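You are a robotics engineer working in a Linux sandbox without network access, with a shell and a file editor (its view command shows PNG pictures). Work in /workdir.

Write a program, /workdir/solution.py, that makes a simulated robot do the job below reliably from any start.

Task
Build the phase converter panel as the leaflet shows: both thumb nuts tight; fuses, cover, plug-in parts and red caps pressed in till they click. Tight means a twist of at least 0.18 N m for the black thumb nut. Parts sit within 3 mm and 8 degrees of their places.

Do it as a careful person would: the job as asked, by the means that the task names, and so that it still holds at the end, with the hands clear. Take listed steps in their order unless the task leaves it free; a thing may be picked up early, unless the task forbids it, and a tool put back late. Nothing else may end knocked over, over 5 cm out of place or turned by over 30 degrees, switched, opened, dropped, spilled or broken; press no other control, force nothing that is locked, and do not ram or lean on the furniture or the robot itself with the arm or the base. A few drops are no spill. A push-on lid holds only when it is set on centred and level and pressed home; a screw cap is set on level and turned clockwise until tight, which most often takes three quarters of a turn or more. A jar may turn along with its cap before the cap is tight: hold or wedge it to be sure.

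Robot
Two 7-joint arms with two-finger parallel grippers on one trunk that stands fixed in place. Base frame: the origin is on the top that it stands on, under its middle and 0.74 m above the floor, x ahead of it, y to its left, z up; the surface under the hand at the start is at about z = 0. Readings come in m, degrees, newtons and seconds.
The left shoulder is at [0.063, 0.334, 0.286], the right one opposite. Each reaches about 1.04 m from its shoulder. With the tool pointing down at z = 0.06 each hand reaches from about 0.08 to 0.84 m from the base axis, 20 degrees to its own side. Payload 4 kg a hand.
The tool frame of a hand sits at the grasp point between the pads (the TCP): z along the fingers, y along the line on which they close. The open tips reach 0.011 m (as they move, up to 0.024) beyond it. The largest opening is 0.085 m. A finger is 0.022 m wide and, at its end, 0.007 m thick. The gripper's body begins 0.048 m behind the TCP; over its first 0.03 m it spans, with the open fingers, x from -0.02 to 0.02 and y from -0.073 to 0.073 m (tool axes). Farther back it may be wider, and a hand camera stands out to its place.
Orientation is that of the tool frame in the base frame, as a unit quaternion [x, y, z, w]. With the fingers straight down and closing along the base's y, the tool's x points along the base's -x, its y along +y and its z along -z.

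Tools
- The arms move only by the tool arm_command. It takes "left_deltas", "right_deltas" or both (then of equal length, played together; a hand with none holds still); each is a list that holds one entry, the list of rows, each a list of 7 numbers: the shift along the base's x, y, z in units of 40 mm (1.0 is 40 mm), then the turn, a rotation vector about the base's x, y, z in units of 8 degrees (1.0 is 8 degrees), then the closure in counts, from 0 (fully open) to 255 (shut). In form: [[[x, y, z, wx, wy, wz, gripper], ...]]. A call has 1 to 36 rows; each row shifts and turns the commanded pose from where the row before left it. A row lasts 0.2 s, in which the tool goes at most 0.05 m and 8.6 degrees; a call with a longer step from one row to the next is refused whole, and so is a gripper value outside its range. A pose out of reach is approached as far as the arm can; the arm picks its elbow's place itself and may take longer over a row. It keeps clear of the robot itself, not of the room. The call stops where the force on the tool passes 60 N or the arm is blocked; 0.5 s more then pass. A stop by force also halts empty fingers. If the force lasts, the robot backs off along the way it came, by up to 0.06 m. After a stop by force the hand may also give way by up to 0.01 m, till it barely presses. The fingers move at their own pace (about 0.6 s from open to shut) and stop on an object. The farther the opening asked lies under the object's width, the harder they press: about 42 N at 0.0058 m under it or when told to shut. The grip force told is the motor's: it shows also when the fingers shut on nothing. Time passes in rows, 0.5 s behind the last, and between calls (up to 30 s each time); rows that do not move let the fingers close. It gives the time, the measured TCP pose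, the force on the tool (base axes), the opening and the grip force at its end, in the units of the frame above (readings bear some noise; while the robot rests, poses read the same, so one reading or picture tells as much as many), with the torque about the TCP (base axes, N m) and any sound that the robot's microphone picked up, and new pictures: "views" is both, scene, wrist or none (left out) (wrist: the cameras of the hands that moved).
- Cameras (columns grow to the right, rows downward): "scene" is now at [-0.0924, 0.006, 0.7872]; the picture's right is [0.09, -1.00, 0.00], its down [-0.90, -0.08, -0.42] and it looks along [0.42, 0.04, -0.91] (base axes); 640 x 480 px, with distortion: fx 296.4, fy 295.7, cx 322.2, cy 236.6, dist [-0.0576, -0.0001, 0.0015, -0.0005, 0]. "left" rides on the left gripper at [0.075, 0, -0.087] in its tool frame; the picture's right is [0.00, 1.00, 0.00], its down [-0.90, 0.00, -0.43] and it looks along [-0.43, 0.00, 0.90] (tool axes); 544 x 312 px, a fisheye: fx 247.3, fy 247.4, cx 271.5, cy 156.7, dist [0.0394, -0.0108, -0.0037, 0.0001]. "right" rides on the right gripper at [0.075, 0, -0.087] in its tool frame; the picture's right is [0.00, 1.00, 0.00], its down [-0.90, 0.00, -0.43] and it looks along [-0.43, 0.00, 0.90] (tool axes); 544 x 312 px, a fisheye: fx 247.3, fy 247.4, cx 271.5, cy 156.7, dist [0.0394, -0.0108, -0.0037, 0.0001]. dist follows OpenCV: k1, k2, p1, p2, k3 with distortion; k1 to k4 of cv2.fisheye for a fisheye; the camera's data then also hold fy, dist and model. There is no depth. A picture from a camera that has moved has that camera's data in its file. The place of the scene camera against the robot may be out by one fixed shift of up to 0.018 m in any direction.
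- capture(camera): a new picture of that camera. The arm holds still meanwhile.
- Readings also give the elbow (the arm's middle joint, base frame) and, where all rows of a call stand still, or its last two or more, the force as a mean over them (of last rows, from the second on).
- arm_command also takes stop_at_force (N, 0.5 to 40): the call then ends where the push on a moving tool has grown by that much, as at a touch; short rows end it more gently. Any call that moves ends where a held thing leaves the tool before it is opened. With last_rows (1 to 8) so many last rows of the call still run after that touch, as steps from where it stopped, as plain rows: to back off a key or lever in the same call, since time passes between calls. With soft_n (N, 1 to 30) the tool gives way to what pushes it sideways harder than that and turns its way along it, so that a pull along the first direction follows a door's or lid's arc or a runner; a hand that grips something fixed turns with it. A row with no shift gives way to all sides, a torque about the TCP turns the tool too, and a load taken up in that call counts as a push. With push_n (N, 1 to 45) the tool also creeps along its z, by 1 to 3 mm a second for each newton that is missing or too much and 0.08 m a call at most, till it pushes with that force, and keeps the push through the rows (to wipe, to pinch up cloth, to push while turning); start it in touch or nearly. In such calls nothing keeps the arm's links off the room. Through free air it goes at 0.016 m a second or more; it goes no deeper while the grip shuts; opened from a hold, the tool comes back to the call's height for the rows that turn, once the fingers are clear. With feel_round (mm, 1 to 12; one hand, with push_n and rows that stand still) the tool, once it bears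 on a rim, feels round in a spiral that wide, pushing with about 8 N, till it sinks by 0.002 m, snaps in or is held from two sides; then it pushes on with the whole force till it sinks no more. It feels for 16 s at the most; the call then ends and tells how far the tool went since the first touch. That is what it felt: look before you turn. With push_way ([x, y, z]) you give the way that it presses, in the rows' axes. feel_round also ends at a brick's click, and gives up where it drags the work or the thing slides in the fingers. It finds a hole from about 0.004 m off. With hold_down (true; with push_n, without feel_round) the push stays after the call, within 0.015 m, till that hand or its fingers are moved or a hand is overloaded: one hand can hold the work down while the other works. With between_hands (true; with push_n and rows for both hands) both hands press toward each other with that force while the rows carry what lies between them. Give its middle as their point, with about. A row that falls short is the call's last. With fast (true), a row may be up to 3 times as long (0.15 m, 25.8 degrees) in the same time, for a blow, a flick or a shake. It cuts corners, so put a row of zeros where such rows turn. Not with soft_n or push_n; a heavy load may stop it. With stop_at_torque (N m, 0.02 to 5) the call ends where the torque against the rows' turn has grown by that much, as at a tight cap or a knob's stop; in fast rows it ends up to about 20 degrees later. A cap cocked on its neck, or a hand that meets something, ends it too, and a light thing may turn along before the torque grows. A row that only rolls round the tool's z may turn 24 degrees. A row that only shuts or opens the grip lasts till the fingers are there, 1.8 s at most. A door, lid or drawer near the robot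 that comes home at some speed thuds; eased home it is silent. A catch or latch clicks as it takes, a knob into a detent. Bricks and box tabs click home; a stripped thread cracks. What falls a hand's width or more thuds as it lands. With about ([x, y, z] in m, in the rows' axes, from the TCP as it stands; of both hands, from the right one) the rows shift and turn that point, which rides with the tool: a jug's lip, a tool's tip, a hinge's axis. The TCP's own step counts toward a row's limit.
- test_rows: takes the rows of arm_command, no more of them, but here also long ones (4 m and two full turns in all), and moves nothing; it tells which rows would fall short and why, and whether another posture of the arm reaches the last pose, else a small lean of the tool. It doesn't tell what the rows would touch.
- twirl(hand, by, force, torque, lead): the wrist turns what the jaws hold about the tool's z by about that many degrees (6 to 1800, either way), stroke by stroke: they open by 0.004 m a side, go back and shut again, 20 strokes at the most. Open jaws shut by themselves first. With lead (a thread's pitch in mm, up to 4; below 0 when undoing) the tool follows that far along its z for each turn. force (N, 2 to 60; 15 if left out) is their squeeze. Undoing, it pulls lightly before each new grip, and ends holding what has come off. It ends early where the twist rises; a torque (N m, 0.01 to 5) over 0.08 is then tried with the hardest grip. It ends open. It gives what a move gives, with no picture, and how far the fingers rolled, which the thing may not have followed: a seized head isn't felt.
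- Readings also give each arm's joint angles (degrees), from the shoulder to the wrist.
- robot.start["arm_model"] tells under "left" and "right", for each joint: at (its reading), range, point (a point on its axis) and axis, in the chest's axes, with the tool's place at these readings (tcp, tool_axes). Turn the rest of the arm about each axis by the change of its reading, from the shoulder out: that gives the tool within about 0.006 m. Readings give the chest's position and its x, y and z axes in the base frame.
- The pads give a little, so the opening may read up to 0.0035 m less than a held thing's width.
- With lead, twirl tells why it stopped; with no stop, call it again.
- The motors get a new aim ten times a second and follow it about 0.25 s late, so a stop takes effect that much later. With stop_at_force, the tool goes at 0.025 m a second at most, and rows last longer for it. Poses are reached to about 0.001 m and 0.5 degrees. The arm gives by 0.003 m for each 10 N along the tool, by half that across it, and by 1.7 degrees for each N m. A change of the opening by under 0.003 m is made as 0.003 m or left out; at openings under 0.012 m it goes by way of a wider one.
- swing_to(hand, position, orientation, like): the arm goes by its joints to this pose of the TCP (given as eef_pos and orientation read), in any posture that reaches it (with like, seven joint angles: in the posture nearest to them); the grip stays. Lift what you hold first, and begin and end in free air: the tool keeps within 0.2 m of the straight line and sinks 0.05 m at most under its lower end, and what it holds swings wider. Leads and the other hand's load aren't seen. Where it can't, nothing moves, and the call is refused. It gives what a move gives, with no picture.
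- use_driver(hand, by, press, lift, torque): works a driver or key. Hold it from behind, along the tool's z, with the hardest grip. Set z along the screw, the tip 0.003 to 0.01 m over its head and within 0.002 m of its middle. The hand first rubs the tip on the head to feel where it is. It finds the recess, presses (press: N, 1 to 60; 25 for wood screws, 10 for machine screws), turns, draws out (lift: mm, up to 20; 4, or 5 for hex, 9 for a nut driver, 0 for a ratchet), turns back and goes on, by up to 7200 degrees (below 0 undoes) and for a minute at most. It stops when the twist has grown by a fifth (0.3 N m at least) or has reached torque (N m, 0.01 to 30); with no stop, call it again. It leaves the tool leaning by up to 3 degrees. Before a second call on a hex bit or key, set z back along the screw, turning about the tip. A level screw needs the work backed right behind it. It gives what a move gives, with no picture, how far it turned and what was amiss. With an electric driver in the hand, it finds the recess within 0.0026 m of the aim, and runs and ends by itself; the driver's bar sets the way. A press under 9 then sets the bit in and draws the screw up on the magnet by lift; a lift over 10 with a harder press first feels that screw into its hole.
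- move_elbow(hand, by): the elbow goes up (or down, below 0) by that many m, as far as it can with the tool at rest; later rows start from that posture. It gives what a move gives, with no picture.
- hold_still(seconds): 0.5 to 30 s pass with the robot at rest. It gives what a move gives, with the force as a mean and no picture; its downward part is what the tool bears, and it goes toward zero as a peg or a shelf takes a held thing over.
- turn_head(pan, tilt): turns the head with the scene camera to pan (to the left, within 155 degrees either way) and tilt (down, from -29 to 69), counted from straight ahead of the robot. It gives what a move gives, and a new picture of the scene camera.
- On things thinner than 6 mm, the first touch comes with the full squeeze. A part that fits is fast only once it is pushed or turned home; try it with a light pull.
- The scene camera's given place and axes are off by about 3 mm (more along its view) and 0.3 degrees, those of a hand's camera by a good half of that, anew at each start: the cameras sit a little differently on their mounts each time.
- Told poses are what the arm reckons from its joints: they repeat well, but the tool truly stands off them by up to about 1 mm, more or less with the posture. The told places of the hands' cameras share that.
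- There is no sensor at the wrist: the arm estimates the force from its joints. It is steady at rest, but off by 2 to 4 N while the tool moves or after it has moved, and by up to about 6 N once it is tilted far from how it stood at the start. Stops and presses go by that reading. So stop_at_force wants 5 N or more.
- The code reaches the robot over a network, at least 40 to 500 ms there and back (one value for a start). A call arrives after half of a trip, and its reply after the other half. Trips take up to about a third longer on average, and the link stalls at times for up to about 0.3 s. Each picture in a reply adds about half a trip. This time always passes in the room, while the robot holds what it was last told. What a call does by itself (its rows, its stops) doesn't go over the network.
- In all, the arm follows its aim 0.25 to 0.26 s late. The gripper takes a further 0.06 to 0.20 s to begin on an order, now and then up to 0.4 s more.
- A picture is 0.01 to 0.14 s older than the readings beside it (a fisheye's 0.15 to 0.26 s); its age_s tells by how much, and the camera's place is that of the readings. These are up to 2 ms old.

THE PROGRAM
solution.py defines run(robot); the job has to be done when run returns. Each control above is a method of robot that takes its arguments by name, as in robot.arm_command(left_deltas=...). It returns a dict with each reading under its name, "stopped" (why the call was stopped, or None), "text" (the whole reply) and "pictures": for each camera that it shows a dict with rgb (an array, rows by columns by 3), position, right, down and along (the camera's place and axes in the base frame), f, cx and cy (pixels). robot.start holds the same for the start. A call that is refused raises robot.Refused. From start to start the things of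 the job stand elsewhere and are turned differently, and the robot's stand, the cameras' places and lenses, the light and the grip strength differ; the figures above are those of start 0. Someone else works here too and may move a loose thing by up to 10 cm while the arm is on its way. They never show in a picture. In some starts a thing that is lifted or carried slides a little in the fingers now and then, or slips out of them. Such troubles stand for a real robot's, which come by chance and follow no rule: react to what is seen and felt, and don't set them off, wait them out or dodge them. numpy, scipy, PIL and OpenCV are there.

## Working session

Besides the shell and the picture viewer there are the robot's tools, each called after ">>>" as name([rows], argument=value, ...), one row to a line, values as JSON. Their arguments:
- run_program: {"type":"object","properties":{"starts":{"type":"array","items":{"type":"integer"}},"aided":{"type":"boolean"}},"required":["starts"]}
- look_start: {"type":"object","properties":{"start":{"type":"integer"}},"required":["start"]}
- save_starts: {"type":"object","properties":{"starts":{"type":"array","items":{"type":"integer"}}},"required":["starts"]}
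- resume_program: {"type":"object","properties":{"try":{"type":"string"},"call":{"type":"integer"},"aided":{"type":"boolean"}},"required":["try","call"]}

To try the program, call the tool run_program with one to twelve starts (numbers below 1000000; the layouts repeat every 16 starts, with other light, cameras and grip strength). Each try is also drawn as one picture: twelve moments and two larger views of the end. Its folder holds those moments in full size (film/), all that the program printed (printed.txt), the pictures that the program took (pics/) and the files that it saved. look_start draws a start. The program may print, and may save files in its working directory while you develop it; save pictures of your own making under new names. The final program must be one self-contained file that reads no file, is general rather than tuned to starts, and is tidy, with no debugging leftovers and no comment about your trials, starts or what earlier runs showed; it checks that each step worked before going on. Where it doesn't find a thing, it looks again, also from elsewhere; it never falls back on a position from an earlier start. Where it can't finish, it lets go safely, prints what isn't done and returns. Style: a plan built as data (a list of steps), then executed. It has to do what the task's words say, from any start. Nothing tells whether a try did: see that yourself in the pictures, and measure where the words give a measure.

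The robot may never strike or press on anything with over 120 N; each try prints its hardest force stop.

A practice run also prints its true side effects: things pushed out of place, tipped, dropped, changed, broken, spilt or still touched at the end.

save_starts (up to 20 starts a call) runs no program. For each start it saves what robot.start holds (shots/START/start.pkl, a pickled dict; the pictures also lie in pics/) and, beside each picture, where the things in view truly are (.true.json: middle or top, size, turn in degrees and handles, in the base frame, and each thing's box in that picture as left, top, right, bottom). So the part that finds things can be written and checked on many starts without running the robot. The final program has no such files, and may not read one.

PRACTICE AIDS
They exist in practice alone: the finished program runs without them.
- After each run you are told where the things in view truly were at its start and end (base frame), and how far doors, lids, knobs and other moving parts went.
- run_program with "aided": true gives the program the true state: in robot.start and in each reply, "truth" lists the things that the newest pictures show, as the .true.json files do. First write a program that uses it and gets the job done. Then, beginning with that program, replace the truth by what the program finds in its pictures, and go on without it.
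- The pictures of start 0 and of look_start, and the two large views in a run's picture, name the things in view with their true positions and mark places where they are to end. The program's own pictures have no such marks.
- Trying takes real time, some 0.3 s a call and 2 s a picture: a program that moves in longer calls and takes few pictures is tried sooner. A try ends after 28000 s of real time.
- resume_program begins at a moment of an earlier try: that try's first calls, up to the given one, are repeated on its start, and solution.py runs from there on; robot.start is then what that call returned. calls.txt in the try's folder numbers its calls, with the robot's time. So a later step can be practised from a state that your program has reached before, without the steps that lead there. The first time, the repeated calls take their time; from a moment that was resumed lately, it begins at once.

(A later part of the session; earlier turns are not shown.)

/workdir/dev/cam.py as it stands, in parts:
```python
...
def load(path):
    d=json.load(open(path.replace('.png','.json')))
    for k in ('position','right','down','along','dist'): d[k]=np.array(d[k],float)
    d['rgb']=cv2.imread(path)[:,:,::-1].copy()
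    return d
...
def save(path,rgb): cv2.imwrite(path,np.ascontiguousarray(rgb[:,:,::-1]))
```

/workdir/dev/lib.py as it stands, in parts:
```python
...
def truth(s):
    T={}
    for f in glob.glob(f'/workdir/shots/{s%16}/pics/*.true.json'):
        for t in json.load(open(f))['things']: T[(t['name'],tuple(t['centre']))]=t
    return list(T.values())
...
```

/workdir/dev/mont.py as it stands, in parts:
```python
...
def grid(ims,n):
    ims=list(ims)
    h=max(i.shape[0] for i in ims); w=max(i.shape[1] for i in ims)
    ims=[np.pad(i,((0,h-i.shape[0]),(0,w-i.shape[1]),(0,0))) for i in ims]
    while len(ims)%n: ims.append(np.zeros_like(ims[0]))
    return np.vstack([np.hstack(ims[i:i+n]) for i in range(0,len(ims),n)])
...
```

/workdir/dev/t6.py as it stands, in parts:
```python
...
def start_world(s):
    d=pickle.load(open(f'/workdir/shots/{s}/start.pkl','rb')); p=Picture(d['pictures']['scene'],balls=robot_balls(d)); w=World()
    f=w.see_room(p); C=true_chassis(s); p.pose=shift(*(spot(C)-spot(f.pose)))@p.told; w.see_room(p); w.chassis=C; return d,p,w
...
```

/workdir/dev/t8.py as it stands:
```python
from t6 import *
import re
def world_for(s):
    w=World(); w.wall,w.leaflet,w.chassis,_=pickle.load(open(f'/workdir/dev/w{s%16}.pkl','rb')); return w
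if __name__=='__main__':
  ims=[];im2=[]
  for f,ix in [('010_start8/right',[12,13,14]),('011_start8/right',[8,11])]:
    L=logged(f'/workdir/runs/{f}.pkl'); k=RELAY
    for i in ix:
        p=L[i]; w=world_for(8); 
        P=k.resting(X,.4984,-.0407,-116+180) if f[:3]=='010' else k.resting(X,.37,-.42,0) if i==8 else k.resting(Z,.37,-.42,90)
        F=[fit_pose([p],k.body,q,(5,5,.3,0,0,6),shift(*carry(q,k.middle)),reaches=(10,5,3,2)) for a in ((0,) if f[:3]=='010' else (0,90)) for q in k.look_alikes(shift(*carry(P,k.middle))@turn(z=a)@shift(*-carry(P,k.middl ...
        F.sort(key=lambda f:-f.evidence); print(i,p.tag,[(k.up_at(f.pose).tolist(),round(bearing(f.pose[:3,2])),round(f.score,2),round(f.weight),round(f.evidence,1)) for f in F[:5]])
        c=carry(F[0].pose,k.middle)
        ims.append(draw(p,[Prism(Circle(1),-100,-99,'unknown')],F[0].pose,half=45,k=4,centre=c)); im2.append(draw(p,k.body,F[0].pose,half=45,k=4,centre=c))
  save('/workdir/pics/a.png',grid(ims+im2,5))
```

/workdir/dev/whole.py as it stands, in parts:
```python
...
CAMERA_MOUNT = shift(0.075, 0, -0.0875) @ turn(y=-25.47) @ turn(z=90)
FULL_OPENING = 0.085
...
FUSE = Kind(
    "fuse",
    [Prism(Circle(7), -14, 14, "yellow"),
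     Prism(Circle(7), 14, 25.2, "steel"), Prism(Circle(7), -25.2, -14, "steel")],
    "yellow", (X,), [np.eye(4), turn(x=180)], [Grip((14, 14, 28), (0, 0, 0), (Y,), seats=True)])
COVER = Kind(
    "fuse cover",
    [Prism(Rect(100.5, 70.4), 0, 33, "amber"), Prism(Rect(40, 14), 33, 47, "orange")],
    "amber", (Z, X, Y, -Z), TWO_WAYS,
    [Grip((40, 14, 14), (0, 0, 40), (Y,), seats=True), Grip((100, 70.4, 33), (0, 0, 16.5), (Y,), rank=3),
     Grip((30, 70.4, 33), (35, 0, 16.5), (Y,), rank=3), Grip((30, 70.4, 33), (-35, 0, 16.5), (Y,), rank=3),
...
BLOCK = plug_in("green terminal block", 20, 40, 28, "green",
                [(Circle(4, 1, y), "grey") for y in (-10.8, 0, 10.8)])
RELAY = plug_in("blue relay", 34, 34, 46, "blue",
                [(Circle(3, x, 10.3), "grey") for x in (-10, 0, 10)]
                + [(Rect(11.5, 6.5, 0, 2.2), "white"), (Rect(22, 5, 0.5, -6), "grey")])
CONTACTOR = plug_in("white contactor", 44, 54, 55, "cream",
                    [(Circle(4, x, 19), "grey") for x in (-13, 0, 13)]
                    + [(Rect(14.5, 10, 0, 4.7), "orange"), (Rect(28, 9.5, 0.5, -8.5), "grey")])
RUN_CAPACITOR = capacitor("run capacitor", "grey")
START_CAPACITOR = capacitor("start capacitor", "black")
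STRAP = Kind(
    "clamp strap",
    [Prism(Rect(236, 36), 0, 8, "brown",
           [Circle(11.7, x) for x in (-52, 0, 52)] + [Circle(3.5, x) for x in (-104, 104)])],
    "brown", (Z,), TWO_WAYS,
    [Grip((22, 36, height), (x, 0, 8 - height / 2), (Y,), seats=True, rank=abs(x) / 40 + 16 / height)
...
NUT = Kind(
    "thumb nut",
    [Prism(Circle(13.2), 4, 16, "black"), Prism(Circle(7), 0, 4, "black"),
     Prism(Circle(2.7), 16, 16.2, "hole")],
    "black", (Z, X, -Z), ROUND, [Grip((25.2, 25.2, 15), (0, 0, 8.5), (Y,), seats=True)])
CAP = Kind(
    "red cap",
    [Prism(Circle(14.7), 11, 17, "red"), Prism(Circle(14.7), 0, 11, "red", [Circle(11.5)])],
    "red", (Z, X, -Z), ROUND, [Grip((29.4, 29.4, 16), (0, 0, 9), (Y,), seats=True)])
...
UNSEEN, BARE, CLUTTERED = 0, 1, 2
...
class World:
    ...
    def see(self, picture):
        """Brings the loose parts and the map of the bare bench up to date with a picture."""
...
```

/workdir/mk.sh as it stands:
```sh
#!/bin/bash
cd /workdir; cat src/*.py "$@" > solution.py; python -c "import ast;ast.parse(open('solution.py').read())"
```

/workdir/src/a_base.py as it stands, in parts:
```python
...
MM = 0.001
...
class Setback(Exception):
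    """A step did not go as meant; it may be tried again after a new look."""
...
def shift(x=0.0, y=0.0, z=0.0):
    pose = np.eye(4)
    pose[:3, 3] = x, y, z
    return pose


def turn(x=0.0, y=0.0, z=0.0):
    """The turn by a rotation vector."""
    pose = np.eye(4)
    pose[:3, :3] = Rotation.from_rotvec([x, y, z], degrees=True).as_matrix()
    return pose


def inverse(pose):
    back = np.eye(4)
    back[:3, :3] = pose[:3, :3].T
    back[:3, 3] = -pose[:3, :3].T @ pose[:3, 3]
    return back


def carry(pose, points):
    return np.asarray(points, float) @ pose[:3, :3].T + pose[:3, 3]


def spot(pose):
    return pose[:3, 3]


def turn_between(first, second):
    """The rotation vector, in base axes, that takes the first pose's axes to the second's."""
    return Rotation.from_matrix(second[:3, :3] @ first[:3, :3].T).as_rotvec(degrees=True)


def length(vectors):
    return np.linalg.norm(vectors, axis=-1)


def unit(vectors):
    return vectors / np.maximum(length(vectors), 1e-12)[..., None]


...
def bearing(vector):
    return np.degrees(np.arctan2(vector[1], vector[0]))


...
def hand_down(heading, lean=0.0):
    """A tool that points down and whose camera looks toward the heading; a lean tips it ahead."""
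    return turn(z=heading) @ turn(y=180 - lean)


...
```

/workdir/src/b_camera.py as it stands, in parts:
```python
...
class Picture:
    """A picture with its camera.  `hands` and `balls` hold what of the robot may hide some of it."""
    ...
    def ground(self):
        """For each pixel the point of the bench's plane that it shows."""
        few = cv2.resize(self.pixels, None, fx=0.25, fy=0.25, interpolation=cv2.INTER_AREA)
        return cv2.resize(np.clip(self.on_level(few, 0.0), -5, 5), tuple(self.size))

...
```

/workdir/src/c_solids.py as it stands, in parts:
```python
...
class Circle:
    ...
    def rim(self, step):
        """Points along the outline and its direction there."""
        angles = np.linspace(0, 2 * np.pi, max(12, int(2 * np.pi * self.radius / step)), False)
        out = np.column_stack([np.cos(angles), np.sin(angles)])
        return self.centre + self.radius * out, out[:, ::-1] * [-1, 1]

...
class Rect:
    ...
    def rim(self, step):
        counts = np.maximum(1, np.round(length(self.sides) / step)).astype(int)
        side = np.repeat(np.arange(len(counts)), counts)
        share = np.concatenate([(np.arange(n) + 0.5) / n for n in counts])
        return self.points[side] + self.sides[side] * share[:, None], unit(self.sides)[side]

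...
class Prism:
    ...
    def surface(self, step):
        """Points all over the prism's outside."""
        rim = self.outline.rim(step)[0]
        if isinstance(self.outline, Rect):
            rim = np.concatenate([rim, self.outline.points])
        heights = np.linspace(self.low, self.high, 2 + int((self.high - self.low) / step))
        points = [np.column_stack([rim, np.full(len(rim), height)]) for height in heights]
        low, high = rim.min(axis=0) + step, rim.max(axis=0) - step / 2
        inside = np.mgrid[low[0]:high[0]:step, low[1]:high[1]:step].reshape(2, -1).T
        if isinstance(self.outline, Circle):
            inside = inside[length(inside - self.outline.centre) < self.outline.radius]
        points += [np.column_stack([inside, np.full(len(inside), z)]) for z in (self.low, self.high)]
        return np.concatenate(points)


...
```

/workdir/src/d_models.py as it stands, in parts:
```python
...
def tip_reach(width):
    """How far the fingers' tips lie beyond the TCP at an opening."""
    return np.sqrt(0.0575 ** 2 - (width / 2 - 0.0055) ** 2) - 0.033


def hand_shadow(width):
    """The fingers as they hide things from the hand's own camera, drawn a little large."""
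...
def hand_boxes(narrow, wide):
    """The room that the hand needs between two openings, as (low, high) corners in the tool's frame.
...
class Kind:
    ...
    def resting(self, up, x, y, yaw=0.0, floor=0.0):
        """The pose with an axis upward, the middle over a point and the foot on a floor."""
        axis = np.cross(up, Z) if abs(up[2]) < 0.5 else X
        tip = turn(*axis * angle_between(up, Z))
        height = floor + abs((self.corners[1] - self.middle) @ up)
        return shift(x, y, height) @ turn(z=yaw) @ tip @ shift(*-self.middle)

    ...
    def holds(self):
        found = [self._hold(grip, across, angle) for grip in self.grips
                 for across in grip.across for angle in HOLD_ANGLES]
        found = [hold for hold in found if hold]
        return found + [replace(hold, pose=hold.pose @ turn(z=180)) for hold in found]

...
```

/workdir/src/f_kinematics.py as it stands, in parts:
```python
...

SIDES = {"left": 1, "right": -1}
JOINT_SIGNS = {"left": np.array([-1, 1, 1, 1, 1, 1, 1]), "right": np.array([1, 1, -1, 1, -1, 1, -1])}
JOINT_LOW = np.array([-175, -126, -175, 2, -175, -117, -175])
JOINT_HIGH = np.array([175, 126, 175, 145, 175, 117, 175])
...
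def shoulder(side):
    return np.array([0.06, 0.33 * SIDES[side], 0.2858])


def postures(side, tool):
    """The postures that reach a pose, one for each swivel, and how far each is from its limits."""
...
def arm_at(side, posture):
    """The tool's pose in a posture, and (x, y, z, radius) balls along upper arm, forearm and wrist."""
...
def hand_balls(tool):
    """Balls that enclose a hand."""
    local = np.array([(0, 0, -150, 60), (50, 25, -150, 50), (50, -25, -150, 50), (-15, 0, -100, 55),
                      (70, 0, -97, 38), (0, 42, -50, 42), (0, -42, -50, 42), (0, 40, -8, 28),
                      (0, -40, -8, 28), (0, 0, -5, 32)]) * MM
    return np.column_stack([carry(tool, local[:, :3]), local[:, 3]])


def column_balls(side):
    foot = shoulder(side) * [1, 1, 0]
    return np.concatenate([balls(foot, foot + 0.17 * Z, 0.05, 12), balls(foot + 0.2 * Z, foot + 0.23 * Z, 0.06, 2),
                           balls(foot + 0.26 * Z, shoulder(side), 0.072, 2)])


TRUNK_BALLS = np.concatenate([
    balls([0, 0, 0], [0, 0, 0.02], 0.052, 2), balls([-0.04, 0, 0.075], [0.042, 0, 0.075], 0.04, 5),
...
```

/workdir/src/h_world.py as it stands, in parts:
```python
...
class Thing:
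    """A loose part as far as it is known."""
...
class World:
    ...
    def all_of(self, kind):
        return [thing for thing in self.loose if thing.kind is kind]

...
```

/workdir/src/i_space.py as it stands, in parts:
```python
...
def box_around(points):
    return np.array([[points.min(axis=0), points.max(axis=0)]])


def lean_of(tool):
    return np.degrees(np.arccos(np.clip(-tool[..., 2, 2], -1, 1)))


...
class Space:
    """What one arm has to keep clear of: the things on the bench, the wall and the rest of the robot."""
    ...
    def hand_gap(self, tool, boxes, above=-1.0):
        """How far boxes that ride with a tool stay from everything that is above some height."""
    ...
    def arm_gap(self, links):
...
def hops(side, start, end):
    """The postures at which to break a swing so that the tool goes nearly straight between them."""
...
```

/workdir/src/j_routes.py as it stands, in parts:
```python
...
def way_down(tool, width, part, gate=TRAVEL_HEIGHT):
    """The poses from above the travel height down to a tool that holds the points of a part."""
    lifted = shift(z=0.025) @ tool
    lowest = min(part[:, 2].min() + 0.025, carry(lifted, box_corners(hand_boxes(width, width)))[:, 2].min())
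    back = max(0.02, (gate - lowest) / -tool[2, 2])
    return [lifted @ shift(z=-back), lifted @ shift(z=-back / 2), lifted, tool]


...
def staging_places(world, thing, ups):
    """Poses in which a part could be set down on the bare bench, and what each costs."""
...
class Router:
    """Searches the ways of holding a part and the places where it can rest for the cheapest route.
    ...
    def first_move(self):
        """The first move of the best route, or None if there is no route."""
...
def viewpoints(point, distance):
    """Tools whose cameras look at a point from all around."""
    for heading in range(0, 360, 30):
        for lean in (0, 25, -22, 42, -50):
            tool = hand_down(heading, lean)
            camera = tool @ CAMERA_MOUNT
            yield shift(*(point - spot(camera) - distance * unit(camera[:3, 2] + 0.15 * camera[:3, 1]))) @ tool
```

```bash
cd /workdir; python - <<'E'
def sub(f,a,b):
    s=open(f).read(); assert s.count(a)==1,(f,a,s.count(a)); open(f,'w').write(s.replace(a,b))
sub('src/j_routes.py',"distance * unit(camera[:3, 2] + 0.15 * camera[:3, 1]))) @ tool","distance * camera[:3, 2])) @ tool")
sub('src/f_kinematics.py',"""TRUNK_BALLS =""","""def whole_arm(side, posture):
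    tool, links = arm_at(side, posture)
    return np.concatenate([*links, hand_balls(tool), column_balls(side)])


TRUNK_BALLS =""")
sub('src/f_kinematics.py',"""SIDES = {"left": 1, "right": -1}
""","""SIDES = {"left": 1, "right": -1}
OTHER = {"left": "right", "right": "left"}
""")
E
cat > src/k_rig.py <<'E'
# ---------------------------------------------------------------------------------------------
# The robot
# ---------------------------------------------------------------------------------------------

ROW_SHIFT, ROW_TURN, MOST_ROWS = 0.04, 8.0, 36
SHUT = 255.0


@dataclass
class Load:
    thing: Thing
    width: float
    held: np.ndarray  # the part's pose in the tool's frame


class Slip(Setback):
    """A part has left the fingers."""

    def __init__(self, thing, place):
        super().__init__(f"the {thing.kind.name} slipped out of the fingers")
        self.thing, self.place = thing, place


class Rig:
    """The robot's calls, its latest readings and its hands."""

    def __init__(self, robot):
        self.robot, self.readings = robot, dict(robot.start)
        self.hands = {side: Hand(self, side) for side in SIDES}

    def call(self, name, **arguments):
        try:
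            reply = getattr(self.robot, name)(**arguments)
        except self.robot.Refused as refusal:
            raise Setback(f"the robot refused a call: {refusal}") from refusal
        self.readings.update(reply)
        return reply

    def balls(self):
        return np.concatenate([TRUNK_BALLS, *(whole_arm(hand.side, hand.posture) for hand in self.hands.values())])

    def look_from_head(self, pan, tilt):
        reply = self.call("turn_head", pan=pan, tilt=tilt)
        return Picture(reply["pictures"]["scene"], balls=self.balls())


class Hand:
    def __init__(self, rig, side):
        self.rig, self.side = rig, side
        self.aim, self.closure = self.pose, 0.0  # what it was last told
        self.mount = np.eye(4)  # where its camera truly is, from where it is said to be
        self.load = None
        self.clicks = 0

    def _reading(self, name):
        return np.array(self.rig.readings[f"{self.side}_{name}"], float)

    @property
    def pose(self):
        pose = shift(*self._reading("eef_pos"))
        pose[:3, :3] = Rotation.from_quat(self._reading("orientation")).as_matrix()
        return pose

    @property
    def posture(self):
        return self._reading("joint angles") * JOINT_SIGNS[self.side]

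    @property
    def width(self):
        return float(self._reading("width"))

    @property
    def force(self):
        return self._reading("wrist_force")

    def boxes(self):
        """The room that the hand takes with what it holds."""
        boxes = hand_boxes(self.width, self.width)
        if self.load:
            boxes = np.concatenate([boxes, box_around(carry(self.load.held, self.load.thing.kind.points))])
        return boxes

    def _call(self, name, **arguments):
        reply = self.rig.call(name, **arguments)
        self.clicks += any(sound in str(reply.get("heard")) for sound in ("snap", "click"))
        if reply["stopped"]:
            self.aim = self.pose
        if self.load and ("left the tool" in str(reply["stopped"]) or self.width < self.load.width - 7 * MM):
            load, self.load = self.load, None
            raise Slip(load.thing, spot(self.pose))
        return reply

    def _rows(self, poses, step=ROW_SHIFT):
        rows = []
        for start, end in zip([self.aim, *poses], poses):
            offset, spin = spot(end) - spot(start), turn_between(start, end)
            count = int(max(length(offset) / step, length(spin) / ROW_TURN)) + 1
            rows += [[*(offset / count / ROW_SHIFT).tolist(), *(spin / count / ROW_TURN).tolist(), self.closure]] * count
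        return rows

    def _play(self, rows, name="arm_command", **options):
        return self._call(name, **{f"{self.side}_deltas": [rows]}, **options)

    def _still(self, count=1):
        return [[0.0] * 6 + [self.closure]] * count

    def reaches(self, poses):
        """Whether the arm can follow some poses from where it is."""
        return not self._play(self._rows(poses, 1.0), "test_rows").get("short")

    def move(self, *poses, **options):
        """Goes through some poses in straight lines; gives why it stopped on the way, or None."""
        rows = self._rows(poses) + self._still()
        self.aim = poses[-1]
        for first in range(0, len(rows), MOST_ROWS):
            stopped = self._play(rows[first:first + MOST_ROWS], **options)["stopped"]
            if stopped:
                return stopped
        return None

    def check_arrival(self, pose):
        if length(spot(self.pose) - spot(pose)) > 3 * MM or length(turn_between(self.pose, pose)) > 2:
            self.aim = self.pose
            raise Setback(f"the {self.side} hand did not get where it was sent")

    def swing(self, tool, posture):
        like = (posture * JOINT_SIGNS[self.side]).tolist()
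        quaternion = Rotation.from_matrix(tool[:3, :3]).as_quat().tolist()
        if not self._call("swing_to", hand=self.side, position=spot(tool).tolist(), orientation=quaternion,
                          like=like)["stopped"]:
            self.aim = tool

    def open_to(self, width):
        closure = float(np.clip(SHUT * (1 - width / FULL_OPENING), 0, SHUT))
        if closure != self.closure:
            self.closure = closure
            self._play(self._still())

    def let_go(self):
        """Opens the fingers a little around the load, and gives the load."""
        load, self.load = self.load, None
        self.move(self.pose)
        self.open_to(load.width + SPARE)
        return load

    def feel_in(self, force):
        """Feels round for the opening under the load, and pushes it in."""
        self._play(self._still(2), push_n=force, feel_round=4)
        self.aim = self.pose

    def twirl(self, torque):
        """Turns a nut on for a while; tells whether it has come tight."""
        self.load = None
        stopped = self._call("twirl", hand=self.side, by=1800, force=25, torque=torque, lead=1.0)["stopped"]
        self.aim, self.closure = self.pose, SHUT * (1 - self.width / FULL_OPENING)
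        return "torque asked" in str(stopped)

    def look(self):
        """A picture from the hand's camera, taken at rest."""
        picture = Picture(self._play(self._still(), views="wrist")["pictures"][self.side], balls=self.rig.balls())
        tool = picture.told @ inverse(CAMERA_MOUNT)
        tool[:3, 3] = spot(self.pose)
        picture.tool, picture.told = tool, tool @ CAMERA_MOUNT
        picture.pose, picture.hands = picture.told @ self.mount, [(hand_shadow(self.width), tool)]
        return picture


E
cat > dev/t11.py <<'E'
from t8 import *
exec(open('/workdir/dev/seats.py').read())
def park_posture(side):
    T=shift(*shoulder(side)[:2],.36)@turn(z=70*SIDES[side])@shift(.42)@hand_down(0); return postures(side,T)[0][5]
def true_world(s):
    d,p,w=start_world(s); w.see(p); seen=w.loose; w.loose=[t for t in seen if t.kind is COVER]
    for t in truth(s):
        if t['name'] in KINDOF:
            k=KINDOF[t['name']]; up=X if k in(FUSE,BLOCK,RELAY,CONTACTOR) else Z
            P=k.resting(up,*t['centre'][:2],t['yaw']+(90 if k is FUSE else 0),.012 if k is STRAP else 0); w.loose.append(Thing(k,P,MM))
    w.ground[w.ground==UNSEEN]=BARE
    return w
if __name__=='__main__':
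  for s in map(int,sys.argv[1:]):
    w=true_world(s); out=[]; t0=time.time()
    for k,seat in SEATS:
        if not w.all_of(k): out.append('none'); continue
        th=min(w.all_of(k),key=lambda t:length(t.middle-spot(w.chassis))); txt=k.name[:5]+':'
        for i in range(5):
            t=time.time(); sp={h:Space(w,h,whole_arm(OTHER[h],park_posture(OTHER[h])),th) for h in SIDES}
            r=Router(sp,th,staging_places(w,th,k.ups),w.chassis@seat,lambda *a:0); m=r.first_move()
            if m is None: txt+=f'NO({len(r.stances)})'; break
            txt+=f'{m.take.side[0].upper()}{lean_of(m.take.way[-1]):.0f}'+(f'c{m.take.cost:.0f}' if m.take.cost>2 else '')+(f'[{len(r.stances)},{time.time()-t:.0f}s]' if time.time()-t>2 else '')+' '
            th.pose=m.place
            if m.seats: break
        w.loose.remove(th); w.seated.append((k,seat)); out.append(txt)
    print(s,round(time.time()-t0),' '.join(out),flush=True)
E
cat > dev/seats.py <<'E'
def _s(x,y,z): return shift(x*MM,y*MM,z*MM)
SEATS=[(FUSE,_s(x,-40,50)@turn(z=90)@turn(y=-90)) for x in (12,44,76)]+[(COVER,_s(44,-40,30)),(BLOCK,_s(125,-40,33)),(RELAY,_s(-48,-40,33)),(CONTACTOR,_s(-112,-40,33)),(RUN_CAPACITOR,_s(-52,46,30)),(START_CAPACITOR,_s(0,46,30)),(RUN_CAPACITOR,_s(52,46,30)),(STRAP,_s(0,46,96))]+[(NUT,_s(x,46,104)) for x in (-104,104)]+[(CAP,_s(x,46,105.5)) for x in (-52,0,52)]
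E
cd dev; python -c "
from t8 import *
for k in (FUSE,BLOCK,RELAY,CONTACTOR,COVER,STRAP,NUT,CAP,RUN_CAPACITOR): print(k.name,len(k.holds),sum(h.seats for h in k.holds))
print(FUSE.resting(X,0,0,0)[:3].round(2), (turn(z=90)@turn(y=-90)).round(2))
"; (timeout 500 python t11.py 0 1 2 3 4 5 6 7 > o1 2>&1 &) ; timeout 500 python t11.py 8 9 10 11 12 13 14 15 > o2 2>&1; sleep 5; cat o1 o2
```

```text
Traceback (most recent call last):
  File "/workdir/dev/t11.py", line 1, in <module>
    from t8 import *
  File "/workdir/dev/t8.py", line 1, in <module>
    from t6 import *
  File "/workdir/dev/t6.py", line 1, in <module>
    from t5 import *
  File "/workdir/dev/t5.py", line 1, in <module>
    from lib import *
  File "/workdir/dev/lib.py", line 7, in <module>
    from whole import *
  File "/workdir/dev/whole.py", line 643, in <module>
    CHASSIS_POINTS = skin(CHASSIS, 5 * MM)
  File "/workdir/dev/whole.py", line 385, in skin
    return np.concatenate([prism.surface(step) for prism in body])
                           ~~~~~~~~~~~~~^^^^^^
  File "/workdir/dev/whole.py", line 377, in surface
    inside = np.mgrid[low[0]:high[0]:step, low[1]:high[1]:step].reshape(2, -1).T
             ~~~~~~~~^^^^^^^^^^^^^^^^^^^^^^^^^^^^^^^^^^^^^^^^^^
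ValueError: negative dimensions are not allowed
Traceback (most recent call last):
  File "/workdir/dev/t11.py", line 1, in <module>
    from t8 import *
  File "/workdir/dev/t8.py", line 1, in <module>
    from t6 import *
  File "/workdir/dev/t6.py", line 1, in <module>
    from t5 import *
  File "/workdir/dev/t5.py", line 1, in <module>
    from lib import *
  File "/workdir/dev/lib.py", line 7, in <module>
    from whole import *
  File "/workdir/dev/whole.py", line 643, in <module>
    CHASSIS_POINTS = skin(CHASSIS, 5 * MM)
  File "/workdir/dev/whole.py", line 385, in skin
    return np.concatenate([prism.surface(step) for prism in body])
                           ~~~~~~~~~~~~~^^^^^^
  File "/workdir/dev/whole.py", line 377, in surface
    inside = np.mgrid[low[0]:high[0]:step, low[1]:high[1]:step].reshape(2, -1).T
             ~~~~~~~~^^^^^^^^^^^^^^^^^^^^^^^^^^^^^^^^^^^^^^^^^^
ValueError: negative dimensions are not allowedTraceback (most recent call last):
  File "<string>", line 2, in <module>
    from t8 import *
  File "/workdir/dev/t8.py", line 1, in <module>
    from t6 import *
  File "/workdir/dev/t6.py", line 1, in <module>
    from t5 import *
  File "/workdir/dev/t5.py", line 1, in <module>
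    from lib import *
  File "/workdir/dev/lib.py", line 7, in <module>
    from whole import *
  File "/workdir/dev/whole.py", line 643, in <module>
    CHASSIS_POINTS = skin(CHASSIS, 5 * MM)
  File "/workdir/dev/whole.py", line 385, in skin
    return np.concatenate([prism.surface(step) for prism in body])
                           ~~~~~~~~~~~~~^^^^^^
  File "/workdir/dev/whole.py", line 377, in surface
    inside = np.mgrid[low[0]:high[0]:step, low[1]:high[1]:step].reshape(2, -1).T
             ~~~~~~~~^^^^^^^^^^^^^^^^^^^^^^^^^^^^^^^^^^^^^^^^^^
    nn = _nx.indices(size, typ)
    res = empty((N,) + dimensions, dtype=dtype)
ValueError: negative dimensions are not allowed
```

```bash
cd /workdir; python - <<'E'
def sub(f,a,b):
    s=open(f).read(); assert s.count(a)==1,(f,a,s.count(a)); open(f,'w').write(s.replace(a,b))
sub('src/c_solids.py',"""        low, high = rim.min(axis=0) + step, rim.max(axis=0) - step / 2
        inside = np.mgrid[low[0]:high[0]:step, low[1]:high[1]:step].reshape(2, -1).T
""","""        lines = [np.arange(low + step, high - step / 2, step) for low, high in zip(rim.min(axis=0), rim.max(axis=0))]
        inside = np.dstack(np.meshgrid(*lines)).reshape(-1, 2)
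""")
E
cd dev; python -c "
from t8 import *
for k in (FUSE,BLOCK,RELAY,CONTACTOR,COVER,STRAP,NUT,CAP,RUN_CAPACITOR): print(k.name,len(k.holds),sum(h.seats for h in k.holds))
print(FUSE.resting(X,0,0,0)[:3].round(2), (turn(z=90)@turn(y=-90)).round(2))
" && { (timeout 500 python t11.py 0 1 2 3 4 5 6 7 > o1 2>&1 &) ; timeout 500 python t11.py 8 9 10 11 12 13 14 15 > o2 2>&1; sleep 5; tail -n 12 o1 o2; }
```

```text
fuse 18 2
green terminal block 280 4
blue relay 280 4
white contactor 280 4
fuse cover 128 2
clamp strap 76 10
thumb nut 46 2
red cap 46 2
run capacitor 30 2
[[ 0.    0.   -1.    0.  ]
 [ 0.    1.    0.    0.  ]
 [ 1.    0.    0.    0.01]] [[ 0. -1. -0.  0.]
 [ 0.  0. -1.  0.]
 [ 1.  0.  0.  0.]
 [ 0.  0.  0.  1.]]
==> o1 <==
0 8 fuse:L15 R0  fuse:R0  fuse:L15 R0  fuse :R0  green:R0 L42 R0  blue :L42 L0  white:R0 L42 L0  run c:L0  start:L0  run c:L15 L0  clamp:L0  thumb:L0  thumb:L0  red c:R0  red c:L0  red c:L0 
1 7 fuse:NO(6) fuse:NO(8) fuse:NO(6) fuse :NO(10) green:NO(16) blue :R42c2 R0  white:L42 R0  run c:R0  start:L0 R0  run c:R0  clamp:L30[452,2s] R0  thumb:L0  thumb:R0  red c:L0  red c:L0  red c:L0 
2 7 fuse:L0  fuse:L0  fuse:R0  fuse :L42 L0  green:L42 L0  blue :L42 R0  white:L0 L48 R0  run c:L0  start:L0  run c:L0  clamp:L0  thumb:L0  thumb:R0  red c:R0c8  red c:L0  red c:L0 
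3 7 fuse:L0  fuse:R0  fuse:R15 L0  fuse :R30 R0  green:L42c5 L0  blue :L15 L42 L0  white:L0 R48 L0  run c:R0  start:L0  run c:L0  clamp:R0  thumb:L0  thumb:R0  red c:L0  red c:R0  red c:L0 
4 6 fuse:L0  fuse:R0  fuse:NO(60) fuse :R0  green:R15 L42 L0  blue :R42 L0  white:R42 L0  run c:L0  start:L0  run c:L0  clamp:R0  thumb:L0  thumb:L30 L0  red c:L0  red c:R0  red c:L0 
5 10 fuse:L0  fuse:NO(114) fuse:L0  fuse :R0  green:R42 L0  blue :R42 L0  white:R48 L0  run c:R30 R0  start:L0  run c:L0  clamp:R0  thumb:L0  thumb:L0c5  red c:L0  red c:L15[309,3s] L0  red c:L0 
6 8 fuse:L0  fuse:L0  fuse:L0c3  fuse :R0  green:R42 L0  blue :R42 L0  white:L0 L48 R0  run c:L0  start:L0  run c:L0  clamp:L0  thumb:L0  thumb:L0  red c:L0  red c:R0  red c:R30 L0 
7 9 fuse:L0  fuse:L0  fuse:NO(81) none green:R42 L0  blue :R42 L0  white:L0 L42 L0  run c:L0  start:L0  run c:L0  clamp:R0  thumb:L0  thumb:R0  red c:L0  red c:L0  red c:L0 

==> o2 <==
8 10 fuse:R42 L0  fuse:L0  fuse:R0  fuse :R0  green:R42 L0  blue :R42c5 L0  white:R0[151,2s] R42 L0  run c:L0  start:L0  run c:L0  clamp:L0  thumb:L0  thumb:L0  red c:L0  red c:R0  red c:L0 
9 5 fuse:L0  fuse:L0  fuse:R0  fuse :R0  green:L42 L0  blue :L15 L48 L0  white:R48 R0  run c:L0  start:R0  run c:L0  clamp:R0  thumb:L0  thumb:L0  red c:L0  red c:L0  red c:L0 
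10 14 fuse:L0  fuse:R42[282,2s] L0  fuse:R0  fuse :R15 R0  green:L15c6[475,4s] R42 L0  blue :R42 L0  white:L0 R48 R0  run c:L0  start:L0  run c:L0  clamp:L30[608,3s] R0  thumb:L0  thumb:L0  red c:R0  red c:L15 L0  red c:L0 
11 7 fuse:R0  fuse:L15 L0  fuse:R0  none green:L0[381,3s] L42 L0  blue :L42 L0  white:R48 L0  run c:L0  start:L0  run c:L0  clamp:R0  thumb:L0  thumb:L0  red c:L0  red c:L0  red c:L0 
12 12 fuse:L0  fuse:NO(48) fuse:R0  none green:L0[393,3s] L48 L0  blue :R0[275,2s] R42 L0  white:R48 L0  run c:L0  start:L0  run c:L0  clamp:R0  thumb:R0  thumb:L30[269,2s] L0  red c:L0  red c:L0  red c:L0 
13 12 fuse:R0  fuse:L0  fuse:L0  fuse :L0  green:L48 L0  blue :R0 L48 R0  white:R48c5 R0  run c:L0  start:L0  run c:L0  clamp:L0  thumb:L0  thumb:L0  red c:L0  red c:NO(702) red c:L0 
14 7 fuse:L0  fuse:R0c7  fuse:L0  fuse :L0 L0  green:L0 L48 L0  blue :L48 L0  white:L42 L0  run c:L0  start:L0  run c:L15 L0  clamp:L0  thumb:L0  thumb:L0  red c:L0  red c:L15 L0  red c:L15 L0 
15 8 fuse:L0  fuse:L0  fuse:L15c4 L0  fuse :R30 R0  green:L0[245,2s] L48 L0  blue :R42 L0  white:L48c3 L0  run c:L0  start:L0  run c:L0  clamp:L0  thumb:L0  thumb:L0  red c:R15 L0  red c:L0  red c:L0 
```

```bash
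cd /workdir/dev; cat > t12.py <<'E'
from t11 import *
d,p,w=start_world(0); w.see(p)
for t in truth(0):
    if t['name'] in KINDOF and KINDOF[t['name']] in (FUSE,RELAY,BLOCK,STRAP):
        c=[x for x in w.loose if length(x.middle-t['centre'])<.03]
        if c: print(t['name'],t['yaw'],round(bearing(c[0].pose[:3,2 if c[0].kind is not STRAP else 0])))
w=true_world(1); print(np.round(w.chassis[:2],3))
for az,rad,z in ((70,.42,.36),(90,.42,.36),(80,.6,.4),(100,.6,.4)):
  T=shift(*shoulder('left')[:2],z)@turn(z=az)@shift(rad)@hand_down(0); pp=postures('left',T)[0][5]; print('park',np.round(pp))
  sp=Space(w,'right',whole_arm('left',pp))
  for k,seat in SEATS[:5]:
    out=[]
    for h in [h for h in k.holds if h.seats]:
        T=w.chassis@seat@h.pose; way=way_down(T,h.width,carry(w.chassis@seat,k.points),.13); B=hand_boxes(h.width,h.width+SPARE)
        A,lw=postures('right',T); 
        out.append((round(bearing(-T[:3,0])),[round(sp.hand_gap(q,B,T[2,3]-tip_reach(h.width)+.015)/MM) for q in (way[0],way[-1])],round(lw[5]),[round(sp.arm_gap(arm_at('right',A[i])[1])/MM) for i in (3,5,7)]))
    print(k.name[:5],np.round(spot(w.chassis@seat),3),out)
E
python t12.py
```

```text
brown clamp strap -93.0 82
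blue start relay -35.0 -128
green terminal block 127.0 15
cartridge fuse 150.0 68
cartridge fuse 116.0 -165
cartridge fuse -79.0 -105
[[-1.    -0.017  0.     0.112]
 [ 0.017 -1.     0.     0.163]]
park [  70.   15.   -0.   80.   -0.   86. -180.]
fuse [0.101 0.203 0.05 ] [(-91, [-41, -37], 43, [-49, 8, 8]), (89, [-7, -2], -2, [-49, 8, 8])]
fuse [0.069 0.204 0.05 ] [(-91, [-51, -37], 43, [-62, 2, 2]), (89, [-7, -2], -5, [-62, 2, 2])]
fuse [0.037 0.204 0.05 ] [(-91, [-51, -37], 43, [-70, 3, 3]), (89, [-7, -2], -2, [-70, 3, 3])]
fuse  [0.069 0.204 0.03 ] [(179, [-25, -5], 46, [-56, 2, 2]), (-1, [-25, -5], 46, [-56, 2, 2])]
green [-0.012  0.205  0.033] [(89, [-1, 0], 4, [-85, 5, 19]), (179, [-5, -2], 44, [-85, 5, 19]), (-91, [-33, -33], 44, [-85, 5, 19]), (-1, [-5, 0], 44, [-85, 5, 19])]
park [  90.   15.    0.   80.   -0.   86. -180.]
fuse [0.101 0.203 0.05 ] [(-91, [-41, -37], 43, [-49, 8, 8]), (89, [-7, -2], -2, [-49, 8, 8])]
fuse [0.069 0.204 0.05 ] [(-91, [-51, -37], 43, [-62, 2, 2]), (89, [-7, -2], -5, [-62, 2, 2])]
fuse [0.037 0.204 0.05 ] [(-91, [-51, -37], 43, [-70, 3, 3]), (89, [-7, -2], -2, [-70, 3, 3])]
fuse  [0.069 0.204 0.03 ] [(179, [-25, -5], 46, [-56, 2, 2]), (-1, [-25, -5], 46, [-56, 2, 2])]
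green [-0.012  0.205  0.033] [(89, [-1, 0], 4, [-85, 5, 19]), (179, [-5, -2], 44, [-85, 5, 19]), (-91, [-33, -33], 44, [-85, 5, 19]), (-1, [-5, 0], 44, [-85, 5, 19])]
park [  80.   53.    0.    5.   -0.  122. -180.]
fuse [0.101 0.203 0.05 ] [(-91, [-41, -37], 43, [-49, 8, 8]), (89, [-7, -2], -2, [-49, 8, 8])]
fuse [0.069 0.204 0.05 ] [(-91, [-51, -37], 43, [-62, 2, 2]), (89, [-7, -2], -5, [-62, 2, 2])]
fuse [0.037 0.204 0.05 ] [(-91, [-51, -37], 43, [-70, 3, 3]), (89, [-7, -2], -2, [-70, 3, 3])]
fuse  [0.069 0.204 0.03 ] [(179, [-25, -5], 46, [-56, 2, 2]), (-1, [-25, -5], 46, [-56, 2, 2])]
green [-0.012  0.205  0.033] [(89, [-1, 0], 4, [-85, 5, 19]), (179, [-5, -2], 44, [-85, 5, 19]), (-91, [-33, -33], 44, [-85, 5, 19]), (-1, [-5, 0], 44, [-85, 5, 19])]
park [ 100.   53.   -0.    5.    0.  122. -180.]
fuse [0.101 0.203 0.05 ] [(-91, [-41, -37], 43, [-49, 8, 8]), (89, [-7, -2], -2, [-49, 8, 8])]
fuse [0.069 0.204 0.05 ] [(-91, [-51, -37], 43, [-62, 2, 2]), (89, [-7, -2], -5, [-62, 2, 2])]
fuse [0.037 0.204 0.05 ] [(-91, [-51, -37], 43, [-70, 3, 3]), (89, [-7, -2], -2, [-70, 3, 3])]
fuse  [0.069 0.204 0.03 ] [(179, [-25, -5], 46, [-56, 2, 2]), (-1, [-25, -5], 46, [-56, 2, 2])]
green [-0.012  0.205  0.033] [(89, [-1, 0], 4, [-85, 5, 19]), (179, [-5, -2], 44, [-85, 5, 19]), (-91, [-33, -33], 44, [-85, 5, 19]), (-1, [-5, 0], 44, [-85, 5, 19])]
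```

```bash
cd /workdir/dev; python -c "
from t11 import *
a=cv2.imread('/workdir/shots/1/pics/000_scene.png')[:,:,::-1]; b=cv2.imread('/workdir/shots/13/pics/000_scene.png')[:,:,::-1]
save('/workdir/pics/a.png',grid([cv2.resize(np.ascontiguousarray(x[100:380,60:460]),None,fx=2.3,fy=2.3,interpolation=cv2.INTER_CUBIC) for x in (a,b)],2))"
```

```text
(no output)
```

View /workdir/pics/a.png

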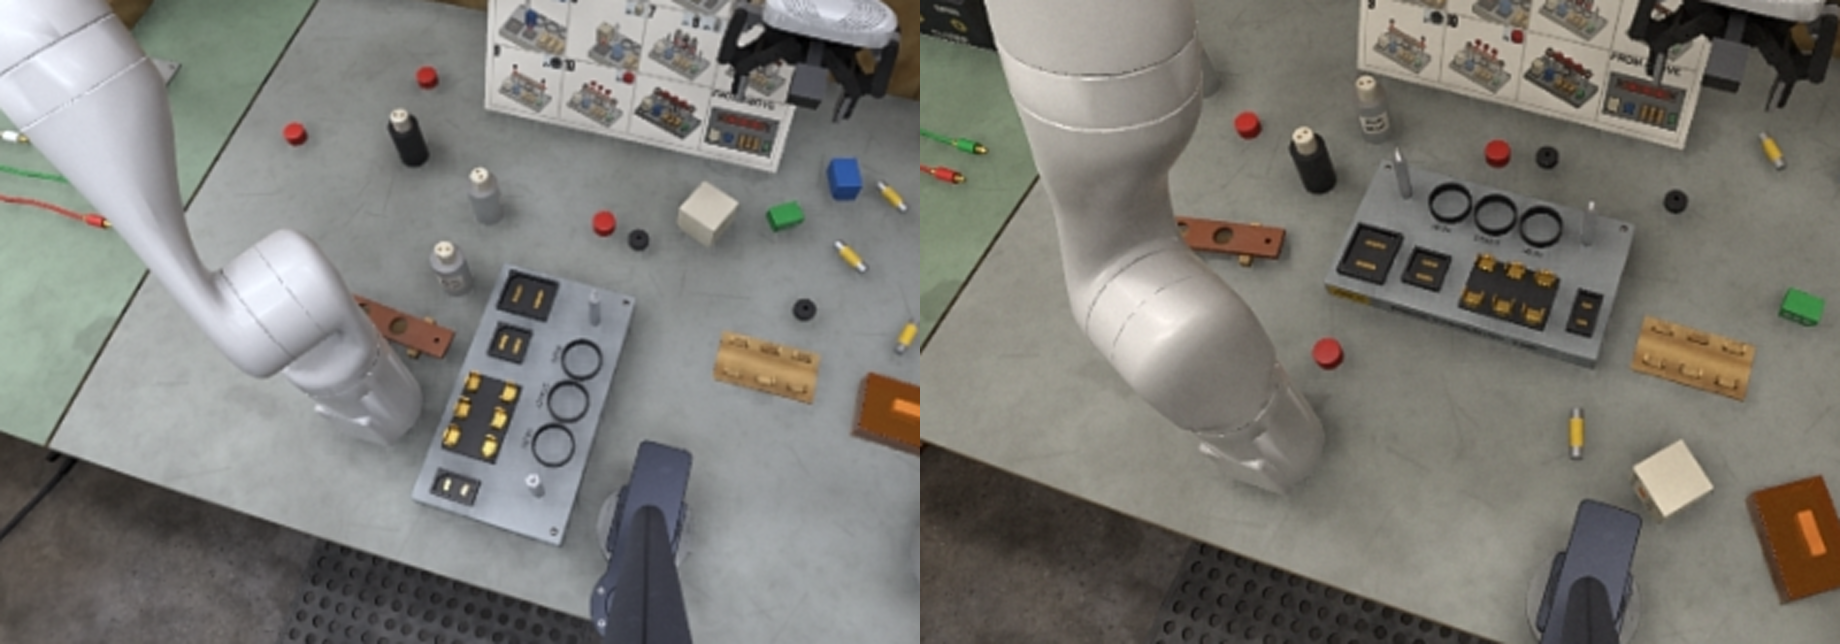

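```bash
cd /workdir; cat > dev/e7.py <<'E'
def run(robot):
    rig=Rig(robot); L,R=rig.hands['left'],rig.hands['right']
    def sw(h,T,i=5):
        a,l=postures(h.side,T)
        try:
            for q in hops(h.side,h.posture,a[i])[:-1]: h.swing(arm_at(h.side,q)[0],q)
            h.swing(T,a[i])
        except Setback as e: print(e)
        print(h.side,np.round(spot(h.pose)-spot(T),4),'want',np.round(a[i]),'got',np.round(h.posture))
    def test(h,poses):
        r=h._play(h._rows(poses,0.005),'test_rows'); print({k:v for k,v in r.items() if k not in('text','pictures') and not k.startswith(('left','right','chest'))},r['text'][:300])
    R.open_to(.024)
    for az in (90,60):
        sw(L,shift(*shoulder('left')[:2],.36)@turn(z=az)@shift(.42)@hand_down(-90))
        for hd,i in ((89,6),(-1,5)):
            T=shift(.069,.15,.2)@hand_down(hd); sw(R,T,i)
            R.move(shift(z=-.05)@T); print(np.round(R.posture)); test(R,[shift(y=.12)@R.aim])
            R.move(T); R.move(shift(x=.15)@T); print('drift',np.round(R.posture))
    T=shift(.069,.17,.15)@hand_down(89); sw(R,shift(z=.05)@T,6); R.move(T)
    r=R.move(shift(y=.06)@T,stop_at_force=8); print(r,np.round(spot(R.pose),4),np.round(R.posture),rig.readings['text'][-300:]); R.move(shift(y=-.03)@R.aim);print(np.round(spot(R.pose),4))
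    test(R,[shift(y=-.02)@R.aim]); test(R,[shift(x=.02)@turn(z=30)@R.aim])
E
./mk.sh dev/e7.py
```

```text
(no output)
```

>>> run_program(starts=[1], aided=true)

```text
start 1: the program ran to its end; ended at 66 s after 30 calls; force stops 0; side effects: none; picture: runs/015_start1/film.png
truly, at the start (base frame, m): panel chassis middle [0.112, 0.163, 0.056], turned 179.0 degrees; run capacitor middle [0.233, 0.301, 0.044], turned -76.0 degrees; start capacitor middle [0.404, 0.428, 0.044], turned 99.0 degrees; run capacitor middle [0.343, 0.296, 0.044], turned 46.0 degrees; brown clamp strap middle [0.157, 0.394, 0.016], turned -96.0 degrees; red terminal cap middle [0.392, 0.605, 0.009], turned 56.0 degrees; red terminal cap middle [0.362, 0.144, 0.009], turned 177.0 degrees; red terminal cap middle [0.536, 0.461, 0.009], turned -103.0 degrees; black thumb nut middle [0.308, -0.126, 0.008], turned -108.0 degrees; black thumb nut middle [0.349, 0.095, 0.008], turned 119.0 degrees; white contactor middle [0.403, 0.018, 0.022], turned 74.0 degrees; blue start relay middle [0.511, -0.147, 0.017], turned 111.0 degrees; green terminal block middle [0.435, -0.082, 0.01], turned -41.0 degrees; cartridge fuse middle [0.4, -0.174, 0.007], turned -38.0 degrees; cartridge fuse middle [0.307, -0.254, 0.007], turned -109.0 degrees; cartridge fuse middle [0.508, -0.218, 0.007], turned 139.0 degrees
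truly, at the end (base frame, m): panel chassis middle [0.112, 0.163, 0.056], turned 179.0 degrees; run capacitor middle [0.233, 0.301, 0.044], turned -76.0 degrees; start capacitor middle [0.404, 0.428, 0.044], turned 99.0 degrees; run capacitor middle [0.343, 0.296, 0.044], turned 46.0 degrees; brown clamp strap middle [0.157, 0.394, 0.016], turned -96.0 degrees; red terminal cap middle [0.392, 0.605, 0.009], turned 56.0 degrees; red terminal cap middle [0.362, 0.144, 0.009], turned 177.0 degrees; red terminal cap middle [0.536, 0.461, 0.009], turned -103.0 degrees; black thumb nut middle [0.308, -0.126, 0.008], turned -108.0 degrees; black thumb nut middle [0.349, 0.095, 0.008], turned 119.0 degrees; white contactor middle [0.403, 0.018, 0.022], turned 74.0 degrees; blue start relay middle [0.511, -0.147, 0.017], turned 111.0 degrees; green terminal block middle [0.435, -0.082, 0.01], turned -41.0 degrees; cartridge fuse middle [0.4, -0.174, 0.007], turned -38.0 degrees; cartridge fuse middle [0.307, -0.254, 0.007], turned -109.0 degrees; cartridge fuse middle [0.508, -0.218, 0.007], turned 139.0 degrees
, 0.051, 0.014], 'yaw': 139.0, 'tilt': 0, 'foot_top_z': [0.0, 0.014]}]} every row is in reach
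{'stopped': None, 'every row is in reach': '', 'truth': [{'name': 'panel chassis', 'centre': [0.112, 0.163, 0.056], 'size': [0.3, 0.17, 0.112], 'yaw': 179.0, 'tilt': 0, 'foot_top_z': [0.0, 0.112]}, {'name': 'run capacitor', 'centre': [0.233, 0.301, 0.044], 'size': [0.04, 0.04, 0.087], 'yaw': -76.0, 'tilt': 0, 'foot_top_z': [0.0, 0.087]}, {'name': 'start capacitor', 'centre': [0.404, 0.428, 0.044], 'size': [0.04, 0.04, 0.087], 'yaw': 99.0, 'tilt': 0, 'foot_top_z': [0.0, 0.087]}, {'name': 'run capacitor', 'centre': [0.343, 0.296, 0.044], 'size': [0.04, 0.04, 0.087], 'yaw': 46.0, 'tilt': 0, 'foot_top_z': [0.0, 0.087]}, {'name': 'brown clamp strap', 'centre': [0.157, 0.394, 0.016], 'size': [0.236, 0.036, 0.008], 'yaw': -96.0, 'tilt': 0, 'foot_top_z': [0.012, 0.02]}, {'name': 'red terminal cap', 'centre': [0.392, 0.605, 0.009], 'size': [0.03, 0.03, 0.017], 'yaw': 56.0, 'tilt': 0, 'foot_top_z': [0.0, 0.017]}, {'name': 'red terminal cap', 'centre': [0.362, 0.144, 0.009], 'size': [0.03, 0.03, 0.017], 'yaw': 177.0, 'tilt': 0, 'foot_top_z': [0.0, 0.017]}, {'name': 'red terminal cap', 'centre': [0.536, 0.461, 0.009], 'size': [0.03, 0.03, 0.017], 'yaw': -103.0, 'tilt': 0, 'foot_top_z': [0.0, 0.017]}, {'name': 'black thumb nut', 'centre': [0.308, -0.126, 0.008], 'size': [0.026, 0.025, 0.016], 'yaw': -108.0, 'tilt': 0, 'foot_top_z': [0.0, 0.016]}, {'name': 'black thumb nut', 'centre': [0.349, 0.095, 0.008], 'size': [0.026, 0.025, 0.016], 'yaw': 119.0, 'tilt': 0, 'foot_top_z': [0.0, 0.016]}, {'name': 'white contactor', 'centre': [0.403, 0.018, 0.022], 'size': [0.044, 0.054, 0.055], 'yaw': 74.0, 'tilt': 90, 'foot_top_z': [0.0, 0.044]}, {'name': 'blue start relay', 'centre': [0.511, -0.147, 0.017], 'size': [0.034, 0.034, 0.046], 'yaw': 111.0, 'tilt': 90, 'foot_top_z': [0.0, 0.034]}, {'name':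 'green terminal block', 'centre': [0.435, -0.082, 0.01], 'size': [0.02, 0.04, 0.028], 'yaw': -41.0, 'tilt': 90, 'foot_top_z': [0.0, 0.02]}, {'name': 'cartridge fuse', 'centre': [0.4, -0.174, 0.007], 'size': [0.014, 0.051, 0.014], 'yaw': -38.0, 'tilt': 0, 'foot_top_z': [0.0, 0.014]}, {'name': 'cartridge fuse', 'centre': [0.307, -0.254, 0.007], 'size': [0.014, 0.051, 0.014], 'yaw': -109.0, 'tilt': 0, 'foot_top_z': [0.0, 0.014]}, {'name': 'cartridge fuse', 'centre': [0.508, -0.218, 0.007], 'size': [0.014, 0.051, 0.014], 'yaw': 139.0, 'tilt': 0, 'foot_top_z': [0.0, 0.014]}]} every row is in reach
```

```bash
cd /workdir; sed -E "s/'truth': \[.*\]\}\]//" runs/015_start1/printed.txt | cut -c1-700
```

```text
left [ 0.0002  0.0001 -0.0002] want [ 90.  15.  -0.  80.  -0.  86. -90.] got [ 87.  15.   5.  80.  -1.  86. -88.]
right [-0.0001 -0.0003 -0.0007] want [  71.   31.   27.   89.  -15.   64. -167.] got [  70.   32.   30.   88.  -17.   65. -165.]
[  71.   36.   28.   92.  -19.   57. -164.]
{'stopped': None, } right hand would fall short: row 16, 17, 18, 19, 20, 21, 22, 23, 24, 25 (row 16: the arm would meet the other arm; short by 0.003 m and 0.0 degrees; no clear posture reaches the last pose from here)
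drift [  43.   42.   52.   82.  -33.   72. -171.]
right [ 0.0003 -0.0002  0.0002] want [ 89.  29.  -0.  89.  -0.  62. -90.] got [ 88.  29.   2.  89.  -1.  63. -89.]
[ 88.  32.   1.  93.  -1.  55. -90.]
{'stopped': None, } right hand would fall short: row 14, 15, 16, 17, 18, 19, 20, 21, 22, 23, 24, 25 (row 14: the arm would meet the other arm; short by 0.005 m and 0.0 degrees; no clear posture reaches the last pose from here)
drift [  71.   32.    1.   84.   -0.   65. -107.]
left [-0.0001 -0.0004 -0.0002] want [ 60.  15.  -0.  80.  -0.  86. -90.] got [ 58.  14.   2.  80.  -0.  86. -89.]
right [-0.0002  0.      0.0003] want [  71.   31.   27.   89.  -15.   64. -167.] got [  71.   32.   28.   88.  -16.   64. -167.]
[  72.   36.   27.   92.  -18.   57. -164.]
{'stopped': None, } right hand would fall short: row 15, 16, 17, 18, 19, 20, 21, 22, 23, 24, 25 (row 15: the arm would meet the other arm; short by 0.004 m and 0.0 degrees; no clear posture reaches the last pose from here)
drift [  43.   42.   52.   82.  -33.   72. -171.]
right [-0.0001 -0.0001  0.    ] want [ 89.  29.  -0.  89.  -0.  62. -90.] got [ 88.  29.   2.  89.  -1.  62. -89.]
[ 87.  32.   2.  93.  -2.  55. -89.]
{'stopped': None, } right hand would fall short: row 13, 14, 15, 16, 17, 18, 19, 20, 21, 22, 23, 24, 25 (row 13: the arm would meet the other arm; short by 0.003 m and 0.0 degrees; no clear posture reaches the last pose from here)
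drift [  72.   32.   -0.   83.    0.   65. -108.]
right [-0.0003  0.0002  0.0004] want [  73.   33.   26.   85.  -15.   66. -167.] got [  73.   34.   26.   84.  -16.   66. -167.]
None [0.069  0.217  0.1501] [  76.   42.   24.   78.  -18.   64. -167.] roached as far as the arm can: row 2 (row 2: the arm would meet the other arm; short by 0.013 m and 0.0 degrees)
right joints allow a turn about the tool's z of: [0.0, 0.0]
chest position: [0.0, 0.0, 0.2857]
chest axes: [[1.0, 0.0, 0.0], [0.0, 1.0, 0.0], [0.0, 0.0, 1.0]]
head pan, tilt: [15.3, 65.6]
[0.0688 0.1873 0.1496]
{'stopped': None, 'every row is in reach': '', } every row is in reach
{'stopped': None, 'every row is in reach': '', } every row is in reach
```

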